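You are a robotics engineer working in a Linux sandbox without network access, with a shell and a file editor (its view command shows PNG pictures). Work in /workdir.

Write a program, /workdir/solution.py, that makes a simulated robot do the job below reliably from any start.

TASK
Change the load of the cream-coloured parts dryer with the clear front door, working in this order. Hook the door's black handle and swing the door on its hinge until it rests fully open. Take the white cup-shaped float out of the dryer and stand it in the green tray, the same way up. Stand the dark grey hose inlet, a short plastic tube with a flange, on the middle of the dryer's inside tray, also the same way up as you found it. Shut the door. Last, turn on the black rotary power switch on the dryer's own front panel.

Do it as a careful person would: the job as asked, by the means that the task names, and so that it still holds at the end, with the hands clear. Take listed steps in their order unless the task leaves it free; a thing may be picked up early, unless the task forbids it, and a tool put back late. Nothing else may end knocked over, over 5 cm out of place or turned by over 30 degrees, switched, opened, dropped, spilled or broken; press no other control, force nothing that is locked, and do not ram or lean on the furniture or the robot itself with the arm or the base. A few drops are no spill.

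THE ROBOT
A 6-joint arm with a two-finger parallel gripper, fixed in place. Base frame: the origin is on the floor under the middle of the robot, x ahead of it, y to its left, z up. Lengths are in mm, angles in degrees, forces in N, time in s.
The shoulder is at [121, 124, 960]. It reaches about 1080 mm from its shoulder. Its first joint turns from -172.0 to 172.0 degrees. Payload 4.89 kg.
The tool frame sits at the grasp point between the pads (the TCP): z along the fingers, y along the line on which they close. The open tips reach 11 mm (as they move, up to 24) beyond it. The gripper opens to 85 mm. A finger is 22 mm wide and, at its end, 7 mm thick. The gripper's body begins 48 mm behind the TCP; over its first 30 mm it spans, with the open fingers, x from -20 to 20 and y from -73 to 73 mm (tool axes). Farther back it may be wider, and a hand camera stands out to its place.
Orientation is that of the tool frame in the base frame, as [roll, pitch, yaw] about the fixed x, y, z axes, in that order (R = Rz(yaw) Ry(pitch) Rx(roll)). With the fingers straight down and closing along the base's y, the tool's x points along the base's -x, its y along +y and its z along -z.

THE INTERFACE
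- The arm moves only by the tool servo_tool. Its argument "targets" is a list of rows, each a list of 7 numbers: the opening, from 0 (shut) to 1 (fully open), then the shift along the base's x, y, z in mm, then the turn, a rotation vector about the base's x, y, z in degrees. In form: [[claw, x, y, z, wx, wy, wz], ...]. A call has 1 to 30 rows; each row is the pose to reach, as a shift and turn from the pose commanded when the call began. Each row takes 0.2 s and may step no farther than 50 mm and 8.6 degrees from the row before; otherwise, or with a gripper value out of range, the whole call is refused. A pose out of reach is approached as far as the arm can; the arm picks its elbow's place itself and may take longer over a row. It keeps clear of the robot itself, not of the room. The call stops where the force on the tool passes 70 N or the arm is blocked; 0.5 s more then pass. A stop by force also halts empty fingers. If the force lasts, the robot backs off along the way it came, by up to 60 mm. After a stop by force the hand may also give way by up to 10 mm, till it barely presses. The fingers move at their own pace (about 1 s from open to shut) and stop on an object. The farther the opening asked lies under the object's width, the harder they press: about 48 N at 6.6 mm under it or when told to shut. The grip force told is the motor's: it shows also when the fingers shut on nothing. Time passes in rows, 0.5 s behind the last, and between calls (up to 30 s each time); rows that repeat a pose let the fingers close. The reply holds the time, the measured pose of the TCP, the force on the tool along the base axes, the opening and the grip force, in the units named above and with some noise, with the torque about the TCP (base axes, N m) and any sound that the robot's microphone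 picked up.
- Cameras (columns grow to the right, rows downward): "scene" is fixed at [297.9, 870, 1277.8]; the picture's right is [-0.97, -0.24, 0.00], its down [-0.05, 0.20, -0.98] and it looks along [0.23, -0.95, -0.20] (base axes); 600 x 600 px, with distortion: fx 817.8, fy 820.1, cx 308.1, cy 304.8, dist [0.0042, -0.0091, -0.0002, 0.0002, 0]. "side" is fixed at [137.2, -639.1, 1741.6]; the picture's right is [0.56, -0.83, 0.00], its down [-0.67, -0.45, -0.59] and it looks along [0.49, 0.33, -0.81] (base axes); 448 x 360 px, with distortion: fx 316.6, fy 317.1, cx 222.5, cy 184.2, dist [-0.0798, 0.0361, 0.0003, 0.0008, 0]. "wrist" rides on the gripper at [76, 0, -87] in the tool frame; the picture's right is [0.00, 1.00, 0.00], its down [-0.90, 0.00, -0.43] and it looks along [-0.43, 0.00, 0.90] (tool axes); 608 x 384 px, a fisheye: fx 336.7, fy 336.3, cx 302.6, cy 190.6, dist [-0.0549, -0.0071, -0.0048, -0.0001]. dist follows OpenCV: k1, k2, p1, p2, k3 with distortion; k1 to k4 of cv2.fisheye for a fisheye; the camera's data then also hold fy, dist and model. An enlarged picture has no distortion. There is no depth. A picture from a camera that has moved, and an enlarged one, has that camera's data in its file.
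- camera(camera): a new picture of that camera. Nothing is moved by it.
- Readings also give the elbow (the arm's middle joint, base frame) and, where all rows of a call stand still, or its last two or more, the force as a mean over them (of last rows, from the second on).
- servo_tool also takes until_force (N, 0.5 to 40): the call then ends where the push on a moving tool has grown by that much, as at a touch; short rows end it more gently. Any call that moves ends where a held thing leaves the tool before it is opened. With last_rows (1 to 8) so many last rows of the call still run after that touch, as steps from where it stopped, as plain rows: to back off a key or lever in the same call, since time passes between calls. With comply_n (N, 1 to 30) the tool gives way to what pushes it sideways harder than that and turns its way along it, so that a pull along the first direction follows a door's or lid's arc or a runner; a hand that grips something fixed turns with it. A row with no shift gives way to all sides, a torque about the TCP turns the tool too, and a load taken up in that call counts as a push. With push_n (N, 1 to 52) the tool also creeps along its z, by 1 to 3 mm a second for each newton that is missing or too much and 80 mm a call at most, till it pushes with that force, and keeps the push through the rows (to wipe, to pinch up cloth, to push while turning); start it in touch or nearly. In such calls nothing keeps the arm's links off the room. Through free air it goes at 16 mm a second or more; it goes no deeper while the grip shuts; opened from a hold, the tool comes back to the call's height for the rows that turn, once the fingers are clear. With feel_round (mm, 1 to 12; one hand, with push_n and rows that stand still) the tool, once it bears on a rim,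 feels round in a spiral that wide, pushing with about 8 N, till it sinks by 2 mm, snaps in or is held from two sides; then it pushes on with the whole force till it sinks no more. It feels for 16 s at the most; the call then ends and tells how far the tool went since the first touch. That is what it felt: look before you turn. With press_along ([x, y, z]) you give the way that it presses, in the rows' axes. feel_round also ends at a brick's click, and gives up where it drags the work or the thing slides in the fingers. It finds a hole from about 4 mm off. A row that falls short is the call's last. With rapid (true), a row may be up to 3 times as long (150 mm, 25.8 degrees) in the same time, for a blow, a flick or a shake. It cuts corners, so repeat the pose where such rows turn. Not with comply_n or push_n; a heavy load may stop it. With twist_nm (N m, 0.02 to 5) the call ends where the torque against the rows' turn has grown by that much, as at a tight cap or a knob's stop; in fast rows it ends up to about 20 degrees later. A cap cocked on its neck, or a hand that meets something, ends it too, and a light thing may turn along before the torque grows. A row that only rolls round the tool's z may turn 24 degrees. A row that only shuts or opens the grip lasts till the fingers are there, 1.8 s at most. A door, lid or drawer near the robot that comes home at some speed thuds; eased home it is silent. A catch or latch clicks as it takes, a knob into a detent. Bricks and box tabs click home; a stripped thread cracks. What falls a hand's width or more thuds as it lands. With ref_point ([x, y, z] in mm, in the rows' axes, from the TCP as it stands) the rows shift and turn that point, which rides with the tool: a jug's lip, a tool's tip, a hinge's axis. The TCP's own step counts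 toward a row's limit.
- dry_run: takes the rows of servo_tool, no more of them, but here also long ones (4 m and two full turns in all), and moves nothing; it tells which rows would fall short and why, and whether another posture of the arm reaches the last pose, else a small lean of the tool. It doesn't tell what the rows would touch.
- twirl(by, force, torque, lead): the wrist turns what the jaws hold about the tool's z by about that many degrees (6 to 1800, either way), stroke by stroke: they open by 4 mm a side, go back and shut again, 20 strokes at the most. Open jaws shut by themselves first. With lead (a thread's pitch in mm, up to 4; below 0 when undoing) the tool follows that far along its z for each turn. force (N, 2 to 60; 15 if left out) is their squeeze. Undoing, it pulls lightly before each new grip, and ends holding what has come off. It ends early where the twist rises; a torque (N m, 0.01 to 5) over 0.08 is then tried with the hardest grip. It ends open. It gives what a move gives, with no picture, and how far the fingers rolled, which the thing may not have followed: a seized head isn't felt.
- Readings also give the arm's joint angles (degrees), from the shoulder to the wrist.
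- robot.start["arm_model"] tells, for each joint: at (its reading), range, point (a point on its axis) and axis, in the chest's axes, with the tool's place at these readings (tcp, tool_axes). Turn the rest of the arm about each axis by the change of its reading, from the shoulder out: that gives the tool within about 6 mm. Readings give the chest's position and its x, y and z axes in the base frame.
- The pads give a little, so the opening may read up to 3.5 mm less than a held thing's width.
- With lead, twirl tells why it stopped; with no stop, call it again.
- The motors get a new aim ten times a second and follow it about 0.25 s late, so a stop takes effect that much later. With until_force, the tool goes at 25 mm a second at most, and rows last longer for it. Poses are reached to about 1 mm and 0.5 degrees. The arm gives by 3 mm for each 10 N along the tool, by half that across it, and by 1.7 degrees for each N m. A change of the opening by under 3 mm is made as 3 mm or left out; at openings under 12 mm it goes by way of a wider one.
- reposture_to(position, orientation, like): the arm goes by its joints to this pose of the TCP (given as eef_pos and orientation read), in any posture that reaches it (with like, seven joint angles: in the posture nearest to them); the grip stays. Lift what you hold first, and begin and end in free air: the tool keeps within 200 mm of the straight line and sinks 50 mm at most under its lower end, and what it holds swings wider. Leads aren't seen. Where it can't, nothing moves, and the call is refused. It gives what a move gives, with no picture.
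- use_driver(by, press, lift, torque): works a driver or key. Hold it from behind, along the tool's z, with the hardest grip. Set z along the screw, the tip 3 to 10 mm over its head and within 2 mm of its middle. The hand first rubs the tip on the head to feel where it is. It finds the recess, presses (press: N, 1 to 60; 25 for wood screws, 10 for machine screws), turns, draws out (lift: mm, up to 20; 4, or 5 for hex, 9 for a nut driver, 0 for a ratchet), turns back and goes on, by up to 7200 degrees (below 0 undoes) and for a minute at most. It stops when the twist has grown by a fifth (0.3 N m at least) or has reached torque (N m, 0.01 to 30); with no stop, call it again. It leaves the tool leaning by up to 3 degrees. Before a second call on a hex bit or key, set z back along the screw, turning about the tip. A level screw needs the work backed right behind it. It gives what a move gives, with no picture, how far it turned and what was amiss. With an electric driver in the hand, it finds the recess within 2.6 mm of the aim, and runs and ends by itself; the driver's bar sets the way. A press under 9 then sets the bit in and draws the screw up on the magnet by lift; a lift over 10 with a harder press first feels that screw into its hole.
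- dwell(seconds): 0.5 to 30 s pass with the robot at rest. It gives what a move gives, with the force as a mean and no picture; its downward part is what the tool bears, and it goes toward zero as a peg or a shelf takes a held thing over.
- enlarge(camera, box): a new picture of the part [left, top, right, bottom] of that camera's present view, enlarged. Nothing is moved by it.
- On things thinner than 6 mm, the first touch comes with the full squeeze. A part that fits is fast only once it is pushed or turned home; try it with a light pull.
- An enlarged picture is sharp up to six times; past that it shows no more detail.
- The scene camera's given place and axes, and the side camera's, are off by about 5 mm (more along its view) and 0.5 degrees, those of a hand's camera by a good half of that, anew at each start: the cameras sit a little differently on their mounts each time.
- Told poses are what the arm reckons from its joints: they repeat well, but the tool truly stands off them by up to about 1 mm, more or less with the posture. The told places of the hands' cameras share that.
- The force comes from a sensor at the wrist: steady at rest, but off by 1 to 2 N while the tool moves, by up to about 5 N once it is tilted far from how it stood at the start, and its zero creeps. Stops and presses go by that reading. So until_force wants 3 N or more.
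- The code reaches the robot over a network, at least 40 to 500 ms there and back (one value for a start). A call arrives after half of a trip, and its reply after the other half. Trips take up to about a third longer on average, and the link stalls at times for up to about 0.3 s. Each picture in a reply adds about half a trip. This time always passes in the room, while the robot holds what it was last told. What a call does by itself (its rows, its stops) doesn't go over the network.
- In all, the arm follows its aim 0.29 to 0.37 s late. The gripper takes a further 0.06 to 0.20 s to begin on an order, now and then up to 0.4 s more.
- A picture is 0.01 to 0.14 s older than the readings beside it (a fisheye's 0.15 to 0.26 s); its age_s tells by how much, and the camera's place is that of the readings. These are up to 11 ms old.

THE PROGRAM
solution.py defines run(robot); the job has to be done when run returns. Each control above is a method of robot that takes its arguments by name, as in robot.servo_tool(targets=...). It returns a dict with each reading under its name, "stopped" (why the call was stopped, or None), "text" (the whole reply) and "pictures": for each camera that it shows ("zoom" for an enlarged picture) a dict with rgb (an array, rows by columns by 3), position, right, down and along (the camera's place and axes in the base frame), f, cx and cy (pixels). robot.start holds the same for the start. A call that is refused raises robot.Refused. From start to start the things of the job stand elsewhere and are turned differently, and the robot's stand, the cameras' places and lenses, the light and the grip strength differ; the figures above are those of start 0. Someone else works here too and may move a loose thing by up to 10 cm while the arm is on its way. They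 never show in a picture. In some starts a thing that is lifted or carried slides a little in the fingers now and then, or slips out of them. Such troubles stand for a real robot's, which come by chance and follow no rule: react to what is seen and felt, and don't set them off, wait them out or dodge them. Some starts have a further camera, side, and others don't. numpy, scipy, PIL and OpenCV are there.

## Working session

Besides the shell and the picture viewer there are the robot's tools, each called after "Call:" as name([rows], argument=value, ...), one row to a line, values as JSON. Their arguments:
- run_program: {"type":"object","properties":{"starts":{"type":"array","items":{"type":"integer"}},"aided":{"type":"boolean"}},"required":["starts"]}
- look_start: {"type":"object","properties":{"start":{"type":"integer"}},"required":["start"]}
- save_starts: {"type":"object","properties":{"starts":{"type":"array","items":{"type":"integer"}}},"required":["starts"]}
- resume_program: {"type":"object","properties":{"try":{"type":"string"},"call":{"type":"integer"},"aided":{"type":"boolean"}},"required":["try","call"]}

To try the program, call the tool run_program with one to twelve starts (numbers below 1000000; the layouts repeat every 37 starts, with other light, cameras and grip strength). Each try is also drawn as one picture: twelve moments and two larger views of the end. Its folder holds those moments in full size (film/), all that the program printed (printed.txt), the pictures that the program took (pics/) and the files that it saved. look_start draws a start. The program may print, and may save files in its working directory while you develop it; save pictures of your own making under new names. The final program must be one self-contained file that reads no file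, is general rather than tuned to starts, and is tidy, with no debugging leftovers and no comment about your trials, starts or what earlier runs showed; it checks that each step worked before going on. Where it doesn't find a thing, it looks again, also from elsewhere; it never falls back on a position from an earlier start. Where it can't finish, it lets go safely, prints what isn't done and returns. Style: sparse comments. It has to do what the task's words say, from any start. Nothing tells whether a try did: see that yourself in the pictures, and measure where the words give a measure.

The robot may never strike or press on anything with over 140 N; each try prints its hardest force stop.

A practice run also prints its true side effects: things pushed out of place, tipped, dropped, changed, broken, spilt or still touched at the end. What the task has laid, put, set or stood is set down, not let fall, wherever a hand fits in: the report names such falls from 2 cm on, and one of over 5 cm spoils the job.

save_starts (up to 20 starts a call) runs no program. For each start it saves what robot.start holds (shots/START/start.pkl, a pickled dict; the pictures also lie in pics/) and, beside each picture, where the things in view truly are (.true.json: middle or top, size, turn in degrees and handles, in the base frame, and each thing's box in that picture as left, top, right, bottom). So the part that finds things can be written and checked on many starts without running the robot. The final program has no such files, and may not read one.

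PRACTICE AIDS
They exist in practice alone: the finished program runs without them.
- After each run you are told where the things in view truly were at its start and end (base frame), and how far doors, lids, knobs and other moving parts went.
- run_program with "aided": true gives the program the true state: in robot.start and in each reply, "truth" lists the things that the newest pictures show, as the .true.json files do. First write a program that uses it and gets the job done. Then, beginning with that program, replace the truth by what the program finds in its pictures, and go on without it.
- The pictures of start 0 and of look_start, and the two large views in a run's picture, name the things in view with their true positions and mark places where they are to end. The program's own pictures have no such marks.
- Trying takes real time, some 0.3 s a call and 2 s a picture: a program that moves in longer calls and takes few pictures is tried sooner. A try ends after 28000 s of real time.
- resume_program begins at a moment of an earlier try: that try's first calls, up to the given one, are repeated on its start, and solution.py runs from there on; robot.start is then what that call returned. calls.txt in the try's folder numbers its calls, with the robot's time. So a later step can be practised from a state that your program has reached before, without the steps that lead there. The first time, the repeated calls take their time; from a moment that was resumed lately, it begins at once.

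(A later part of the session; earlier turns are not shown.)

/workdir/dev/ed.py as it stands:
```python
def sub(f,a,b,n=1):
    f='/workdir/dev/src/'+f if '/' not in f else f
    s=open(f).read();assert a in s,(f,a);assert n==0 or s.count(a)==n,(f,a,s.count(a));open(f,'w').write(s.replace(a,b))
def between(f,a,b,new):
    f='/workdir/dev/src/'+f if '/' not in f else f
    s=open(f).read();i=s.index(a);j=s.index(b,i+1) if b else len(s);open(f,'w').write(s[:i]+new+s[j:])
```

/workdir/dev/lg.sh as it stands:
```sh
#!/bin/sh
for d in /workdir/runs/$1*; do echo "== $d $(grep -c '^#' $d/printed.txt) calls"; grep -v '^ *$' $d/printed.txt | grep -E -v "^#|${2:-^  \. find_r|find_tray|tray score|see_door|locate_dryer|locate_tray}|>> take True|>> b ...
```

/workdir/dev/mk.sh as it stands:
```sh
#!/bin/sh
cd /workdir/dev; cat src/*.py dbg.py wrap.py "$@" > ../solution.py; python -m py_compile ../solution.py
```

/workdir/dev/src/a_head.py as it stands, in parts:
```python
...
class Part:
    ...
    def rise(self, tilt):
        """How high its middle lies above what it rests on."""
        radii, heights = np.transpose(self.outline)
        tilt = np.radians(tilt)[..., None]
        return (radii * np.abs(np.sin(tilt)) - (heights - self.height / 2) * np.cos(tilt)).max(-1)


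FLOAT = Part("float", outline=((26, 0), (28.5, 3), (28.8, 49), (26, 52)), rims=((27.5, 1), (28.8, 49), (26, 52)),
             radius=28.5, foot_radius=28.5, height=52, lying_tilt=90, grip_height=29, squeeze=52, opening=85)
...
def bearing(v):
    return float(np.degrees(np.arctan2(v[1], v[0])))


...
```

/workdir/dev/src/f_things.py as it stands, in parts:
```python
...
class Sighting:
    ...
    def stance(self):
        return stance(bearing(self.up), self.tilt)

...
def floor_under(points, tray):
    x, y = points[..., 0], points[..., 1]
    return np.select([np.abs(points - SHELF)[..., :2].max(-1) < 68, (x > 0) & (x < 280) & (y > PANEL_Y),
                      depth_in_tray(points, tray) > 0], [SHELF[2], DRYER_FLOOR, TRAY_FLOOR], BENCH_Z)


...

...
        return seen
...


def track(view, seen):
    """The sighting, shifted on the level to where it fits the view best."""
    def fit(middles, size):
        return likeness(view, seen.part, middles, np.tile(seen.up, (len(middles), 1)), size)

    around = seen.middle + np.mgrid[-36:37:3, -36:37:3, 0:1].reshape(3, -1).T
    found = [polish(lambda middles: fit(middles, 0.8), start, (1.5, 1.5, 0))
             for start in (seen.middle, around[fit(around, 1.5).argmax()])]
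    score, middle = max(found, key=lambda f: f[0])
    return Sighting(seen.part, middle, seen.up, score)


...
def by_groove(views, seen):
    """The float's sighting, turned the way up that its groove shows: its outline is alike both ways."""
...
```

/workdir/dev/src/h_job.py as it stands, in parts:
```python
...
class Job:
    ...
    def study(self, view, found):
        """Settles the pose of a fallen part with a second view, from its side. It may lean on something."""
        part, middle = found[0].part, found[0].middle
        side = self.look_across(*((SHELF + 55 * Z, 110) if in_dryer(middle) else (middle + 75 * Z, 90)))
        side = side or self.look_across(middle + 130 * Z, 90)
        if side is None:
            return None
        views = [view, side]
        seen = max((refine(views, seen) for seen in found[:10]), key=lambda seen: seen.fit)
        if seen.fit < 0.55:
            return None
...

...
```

Call:
run_program(starts=[0,9,3], aided=true)

```text
start 0: the program ran to its end; ended at 263 s after 112 calls; force stops 0; side effects: none; picture: runs/018_start0/film.png
truly, at the start (base frame, mm): parts dryer door middle [789.0, -371.0, 968.0], turned to 0.0 degrees (shut 0.0, open 110.0); unwelded float middle [861.0, -450.0, 888.0], turned -58.0 degrees; washing bench good tray top [508.0, -426.0, 808.0], turned 51.0 degrees; hose inlet middle [407.0, -569.0, 821.0], turned 17.0 degrees; parts dryer power switch middle [658.0, -496.0, 936.0], turned to 0.0 degrees (shut 0.0, open 90.0); wet washed fan shell middle [681.0, -153.0, 809.0], turned -133.0 degrees; wet washed fan shell middle [607.0, -227.0, 809.0], turned -133.0 degrees; washing bench good tray middle [508.0, -426.0, 825.0], turned 51.0 degrees
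truly, at the end (base frame, mm): parts dryer door middle [789.0, -371.0, 968.0], turned to -0.0 degrees (shut 0.0, open 110.0); unwelded float middle [510.0, -427.0, 834.0], turned -73.0 degrees; washing bench good tray top [508.0, -426.0, 808.0], turned 51.0 degrees; hose inlet middle [864.0, -438.0, 883.0], turned -7.0 degrees; parts dryer tray top [863.0, -438.0, 862.0], turned -135.0 degrees; parts dryer power switch middle [658.0, -496.0, 936.0], turned to 89.8 degrees (shut 0.0, open 90.0); washing bench good tray middle [508.0, -426.0, 825.0], turned 51.0 degrees; parts dryer start button middle [608.0, -553.0, 936.0], slid to -0.0 (shut 0.0, open 4.0); wet washed fan shell middle [607.0, -227.0, 809.0], turned -133.0 degrees; wet washed fan shell middle [681.0, -153.0, 809.0], turned -133.0 degrees; dirty mould backing plate middle [276.0, -615.0, 813.0], turned -135.0 degrees
truly, parts that move: parts dryer door turns from 0 (shut) to 110 (open) degrees: 0 at the start, 0 to 110 on the way, -0 at the end; parts dryer power switch turns from 0 (shut) to 90 (open) degrees: 0 at the start, 0 to 89.8 on the way, 89.8 at the end; parts dryer start button slides from 0 (shut) to 4 (open) mm: -0 at the start, -0 to -0 on the way, -0 at the end; parts dryer fan turns from 0 (shut) to 360 (open) degrees: 0 at the start, 0 to 0 on the way, 0 at the end; ultrasonic bath start button slides from 0 (shut) to 4 (open) mm: -0 at the start, -0 to -0 on the way, -0 at the end; ultrasonic bath power switch turns from 0 (shut) to 90 (open) degrees: -0 at the start, -0 to -0 on the way, -0 at the end; washing bench left drawer slides from 0 (shut) to 360 (open) mm: 0 at the start, 0 to 0 on the way, 0 at the end; washing bench right drawer slides from 0 (shut) to 360 (open)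 mm: 0 at the start, 0 to 0 on the way, 0 at the end

start 9: the program ran to its end; ended at 253 s after 111 calls; force stops 0; side effects: none; picture: runs/018_start9/film.png
truly, at the start (base frame, mm): parts dryer door middle [612.0, -406.0, 968.0], turned to 0.0 degrees (shut 0.0, open 110.0); unwelded float middle [680.0, -496.0, 888.0], turned 60.0 degrees; washing bench good tray top [119.0, -580.0, 808.0], turned 134.0 degrees; hose inlet middle [55.0, -774.0, 821.0], turned 47.0 degrees; parts dryer tray top [686.0, -474.0, 862.0], turned -135.0 degrees; parts dryer power switch middle [481.0, -531.0, 936.0], turned to 0.0 degrees (shut 0.0, open 90.0); washing bench good tray middle [119.0, -580.0, 825.0], turned 134.0 degrees; wet washed fan shell middle [240.0, -453.0, 809.0], turned -133.0 degrees
truly, at the end (base frame, mm): parts dryer door middle [612.0, -406.0, 968.0], turned to -0.0 degrees (shut 0.0, open 110.0); unwelded float middle [118.0, -577.0, 834.0], turned -10.0 degrees; washing bench good tray top [119.0, -580.0, 808.0], turned 134.0 degrees; hose inlet middle [685.0, -472.0, 883.0], turned 151.0 degrees; parts dryer tray top [686.0, -474.0, 862.0], turned -135.0 degrees; parts dryer power switch middle [481.0, -531.0, 936.0], turned to 89.8 degrees (shut 0.0, open 90.0); wet washed fan shell middle [314.0, -379.0, 809.0], turned -133.0 degrees; parts dryer start button middle [431.0, -588.0, 936.0], slid to -0.0 (shut 0.0, open 4.0); wet washed fan shell middle [240.0, -453.0, 809.0], turned -133.0 degrees; washing bench good tray middle [119.0, -580.0, 825.0], turned 134.0 degrees
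truly, parts that move: parts dryer door turns from 0 (shut) to 110 (open) degrees: 0 at the start, 0 to 110 on the way, -0 at the end; parts dryer power switch turns from 0 (shut) to 90 (open) degrees: 0 at the start, 0 to 89.8 on the way, 89.8 at the end; parts dryer start button slides from 0 (shut) to 4 (open) mm: -0 at the start, -0 to -0 on the way, -0 at the end; ultrasonic bath start button slides from 0 (shut) to 4 (open) mm: -0 at the start, -0 to -0 on the way, -0 at the end; ultrasonic bath power switch turns from 0 (shut) to 90 (open) degrees: -0 at the start, -0 to -0 on the way, -0 at the end; washing bench left drawer slides from 0 (shut) to 360 (open) mm: 0 at the start, 0 to 0 on the way, 0 at the end; parts dryer fan turns from 0 (shut) to 360 (open) degrees: 0 at the start, 0 to 0 on the way, 0 at the end; washing bench right drawer slides from 0 (shut) to 360 (open) mm: 0 at the start, 0 to 0 on the way, 0 at the end

start 3: the program ran to its end; ended at 343 s after 140 calls; force stops 0; side effects: none; picture: runs/018_start3/film.png
truly, at the start (base frame, mm): parts dryer door middle [718.0, -300.0, 968.0], turned to 0.0 degrees (shut 0.0, open 110.0); unwelded float middle [774.0, -375.0, 888.0], turned -118.0 degrees; washing bench good tray top [450.0, -252.0, 808.0], turned 24.0 degrees; hose inlet middle [376.0, -460.0, 821.0], turned -106.0 degrees; parts dryer tray top [792.0, -368.0, 862.0], turned -135.0 degrees; parts dryer power switch middle [587.0, -425.0, 936.0], turned to 0.0 degrees (shut 0.0, open 90.0); parts dryer start button middle [537.0, -482.0, 936.0], slid to -0.0 (shut 0.0, open 4.0); washing bench good tray middle [450.0, -252.0, 825.0], turned 24.0 degrees; dirty mould backing plate middle [247.0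, -502.0, 813.0], turned -135.0 degrees
truly, at the end (base frame, mm): parts dryer door middle [718.0, -300.0, 968.0], turned to -0.0 degrees (shut 0.0, open 110.0); unwelded float middle [450.0, -257.0, 834.0], turned -140.0 degrees; washing bench good tray top [450.0, -252.0, 808.0], turned 24.0 degrees; hose inlet middle [792.0, -368.0, 883.0], turned -22.0 degrees; parts dryer tray top [792.0, -368.0, 862.0], turned -135.0 degrees; parts dryer power switch middle [587.0, -425.0, 936.0], turned to 90.0 degrees (shut 0.0, open 90.0); washing bench good tray middle [450.0, -252.0, 825.0], turned 24.0 degrees; parts dryer start button middle [537.0, -482.0, 936.0], slid to -0.0 (shut 0.0, open 4.0); wet washed fan shell middle [579.0, -114.0, 809.0], turned -133.0 degrees; dirty mould backing plate middle [247.0, -502.0, 813.0], turned -135.0 degrees; wet washed fan shell middle [653.0, -40.0, 809.0], turned -133.0 degrees
truly, parts that move: parts dryer door turns from 0 (shut) to 110 (open) degrees: 0 at the start, 0 to 110 on the way, -0 at the end; parts dryer power switch turns from 0 (shut) to 90 (open) degrees: 0 at the start, 0 to 90 on the way, 90 at the end; parts dryer start button slides from 0 (shut) to 4 (open) mm: -0 at the start, -0 to -0 on the way, -0 at the end; parts dryer fan turns from 0 (shut) to 360 (open) degrees: 0 at the start, 0 to 0 on the way, 0 at the end; ultrasonic bath start button slides from 0 (shut) to 4 (open) mm: -0 at the start, -0 to -0 on the way, -0 at the end; ultrasonic bath power switch turns from 0 (shut) to 90 (open) degrees: -0 at the start, -0 to -0 on the way, -0 at the end; washing bench left drawer slides from 0 (shut) to 360 (open) mm: 0 at the start, 0 to 0 on the way, 0 at the end; washing bench right drawer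 slides from 0 (shut) to 360 (open) mm: 0 at the start, 0 to 0 on the way, 0 at the end
```

```bash
cd /workdir; dev/lg.sh 018
```

```text
== /workdir/runs/018_start0 112 calls
  . door_angle 0.6 0.69
  . door_angle 110.0 0.88
>> inspect float [149.2 112.2 888. ] tilt 0 yaw 0 fit 0.79  TRUE [150.6 112.6 888. ] tilt 0 (0.5s)
>> plan worth 18 grip 42,0.0,0.0 from h105 w13 to [ 382.5 -154.2  834. ] up [0. 0. 1.] h90 w16 way 2 (7.6s)
  . track [150.7 111.8 888. ] 0.74
  . track [148.8 111.5 888. ] 0.70
  . track [ 382.5 -152.4  834. ] 0.92
>> inspect hose inlet [ 554.8 -124.8  821. ] tilt 0 yaw 0 fit 0.84  TRUE [ 555.4 -124.9  821. ] tilt 0 (0.4s)
>> plan worth 20 grip 42,0.0,0.0 from h140 w16 to [140. 106. 883.] up [0. 0. 1.] h110 w14 way 2 (0.5s)
  . track [ 554.8 -125.2  821. ] 0.87
  . track [ 554.8 -125.5  821. ] 0.85
  . track [139.6 105.6 883. ] 0.82
  . door_angle 110.0 0.86
  . door_angle 0.0 0.69
  . lamp_lit True
== /workdir/runs/018_start3 140 calls
  . door_angle 0.2 0.84
  . door_angle 109.9 0.86
>> inspect float [158.6  98.4 888. ] tilt 0 yaw 0 fit 0.81  TRUE [157.8  97.7 888. ] tilt 0 (0.5s)
>> plan worth 21 grip 42,0.0,0.0 from h85 w16 to [ 302.5 -217.   834. ] up [0. 0. 1.] h60 w15 way 2 (1.4s)
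  . track [128.2 128.8 888. ] 0.51
>> take False (0.1s)
>> inspect float [126.2 136.8 888. ] tilt 0 yaw 0 fit 0.73  TRUE [126.  135.2 888. ] tilt 0 (0.3s)
>> plan worth 14 grip 38,0.0,0.0 from h85 w14 to [ 302.5 -217.   834. ] up [0. 0. 1.] h70 w11 way 2 (5.2s)
  . track [126.6 134.2 888. ] 0.65
  . track [126.2 133.8 888. ] 0.82
  . track [ 303.6 -215.1  834. ] 0.88
>> inspect hose inlet [ 499.2 -124.4  821. ] tilt 0 yaw 0 fit 0.80  TRUE [ 499.1 -123.9  821. ] tilt 0 (0.3s)
>> plan worth 20 grip 42,0.0,0.0 from h130 w16 to [140. 106. 883.] up [0. 0. 1.] h110 w14 way 2 (0.4s)
  . track [ 499.2 -123.3  821. ] 0.85
  . track [ 499.2 -124.4  821. ] 0.84
>> bring raised Dropped()
>> study hose inlet [ 504.  -115.8  817.8] tilt 1 yaw 45 fit 0.86  TRUE [ 502.7 -116.2  821. ] tilt 0 (4.5s)
>> inspect hose inlet [ 504.  -115.8  817.8] tilt 1 yaw 45 fit 0.86  TRUE [ 502.7 -116.2  821. ] tilt 0 (5.4s)
>> plan worth 21 grip 42,0.0,0.0 from h4 w15 to [140. 106. 883.] up [0. 0. 1.] h85 w16 way 2 (0.4s)
  . track [ 503.2 -116.2  817.8] 0.82
  . track [ 503.2 -114.3  817.8] 0.70
  . track [141.1 104.1 883. ] 0.84
  . door_angle 109.9 0.86
  . door_angle 0.2 0.83
  . lamp_lit True
== /workdir/runs/018_start9 111 calls
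  . door_angle 0.1 0.74
  . door_angle 110.1 0.90
>> inspect float [160.8 116.8 888. ] tilt 0 yaw 0 fit 0.82  TRUE [159.2 117.6 888. ] tilt 0 (0.3s)
>> plan worth 17 grip 38,0.0,0.0 from h70 w16 to [ 613.8 -223.   834. ] up [0. 0. 1.] h0 w12 way 2 (5.3s)
  . track [160.1 117.9 888. ] 0.78
  . track [160.8 117.5 888. ] 0.66
  . track [ 614.5 -223.8  834. ] 0.84
>> inspect hose inlet [ 797.  -129.6  821. ] tilt 0 yaw 0 fit 0.77  TRUE [ 797.4 -128.6  821. ] tilt 0 (0.4s)
>> plan worth 21 grip 42,0.0,0.0 from h-30 w15 to [140. 106. 883.] up [0. 0. 1.] h75 w16 way 2 (0.4s)
  . track [ 798.1 -130.3  821. ] 0.82
  . track [ 797.4 -128.8  821. ] 0.67
  . track [140.  103.8 883. ] 0.79
  . door_angle 110.1 0.91
  . door_angle 0.2 0.75
  . lamp_lit True
```

View /workdir/runs/018_start9/film.png

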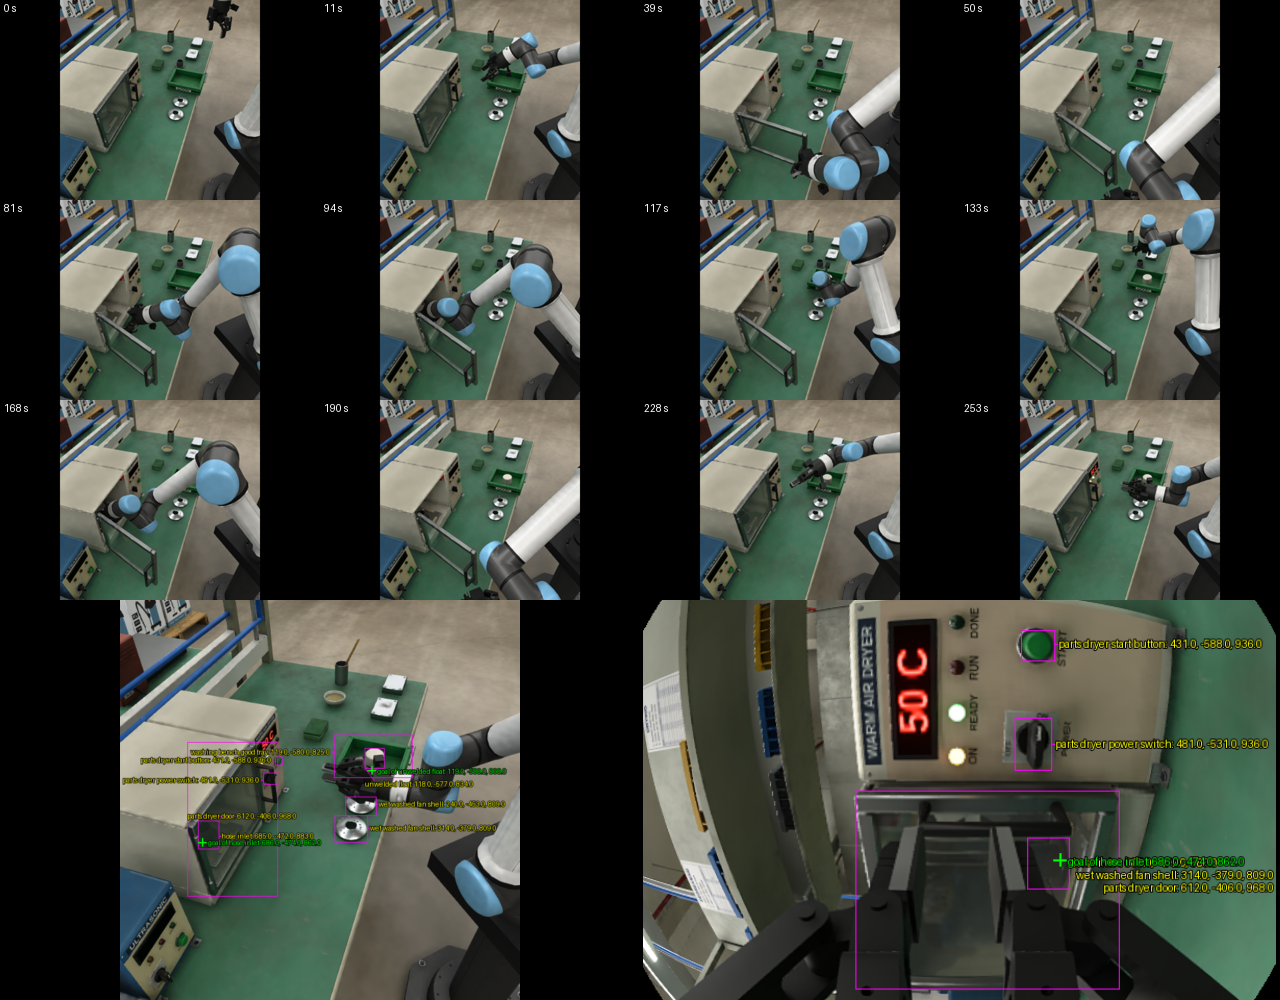

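```bash
cd /workdir/dev; cat > t.py <<'E'
from ed import *
sub('f_things.py','def track(','''def settle(seen, tray):
    """The sighting, put exactly into a resting pose if it is close to one."""
    tilt = min((0, seen.part.lying_tilt, 180), key=lambda tilt: abs(tilt - seen.tilt))
    height = floor_under(seen.middle, tray) + seen.part.rise(tilt)
    if abs(tilt - seen.tilt) > 7 or seen.middle[2] - height > 6:
        return seen
    return Sighting(seen.part, np.r_[seen.middle[:2], height], stance(bearing(seen.up), tilt)[:, 2], seen.fit)


def track(''')
sub('h_job.py','return by_groove(views, seen) if part is FLOAT else seen','return settle(by_groove(views, seen) if part is FLOAT else seen, self.tray)')
E
python t.py; ./mk.sh
```

```text
(no output)
```

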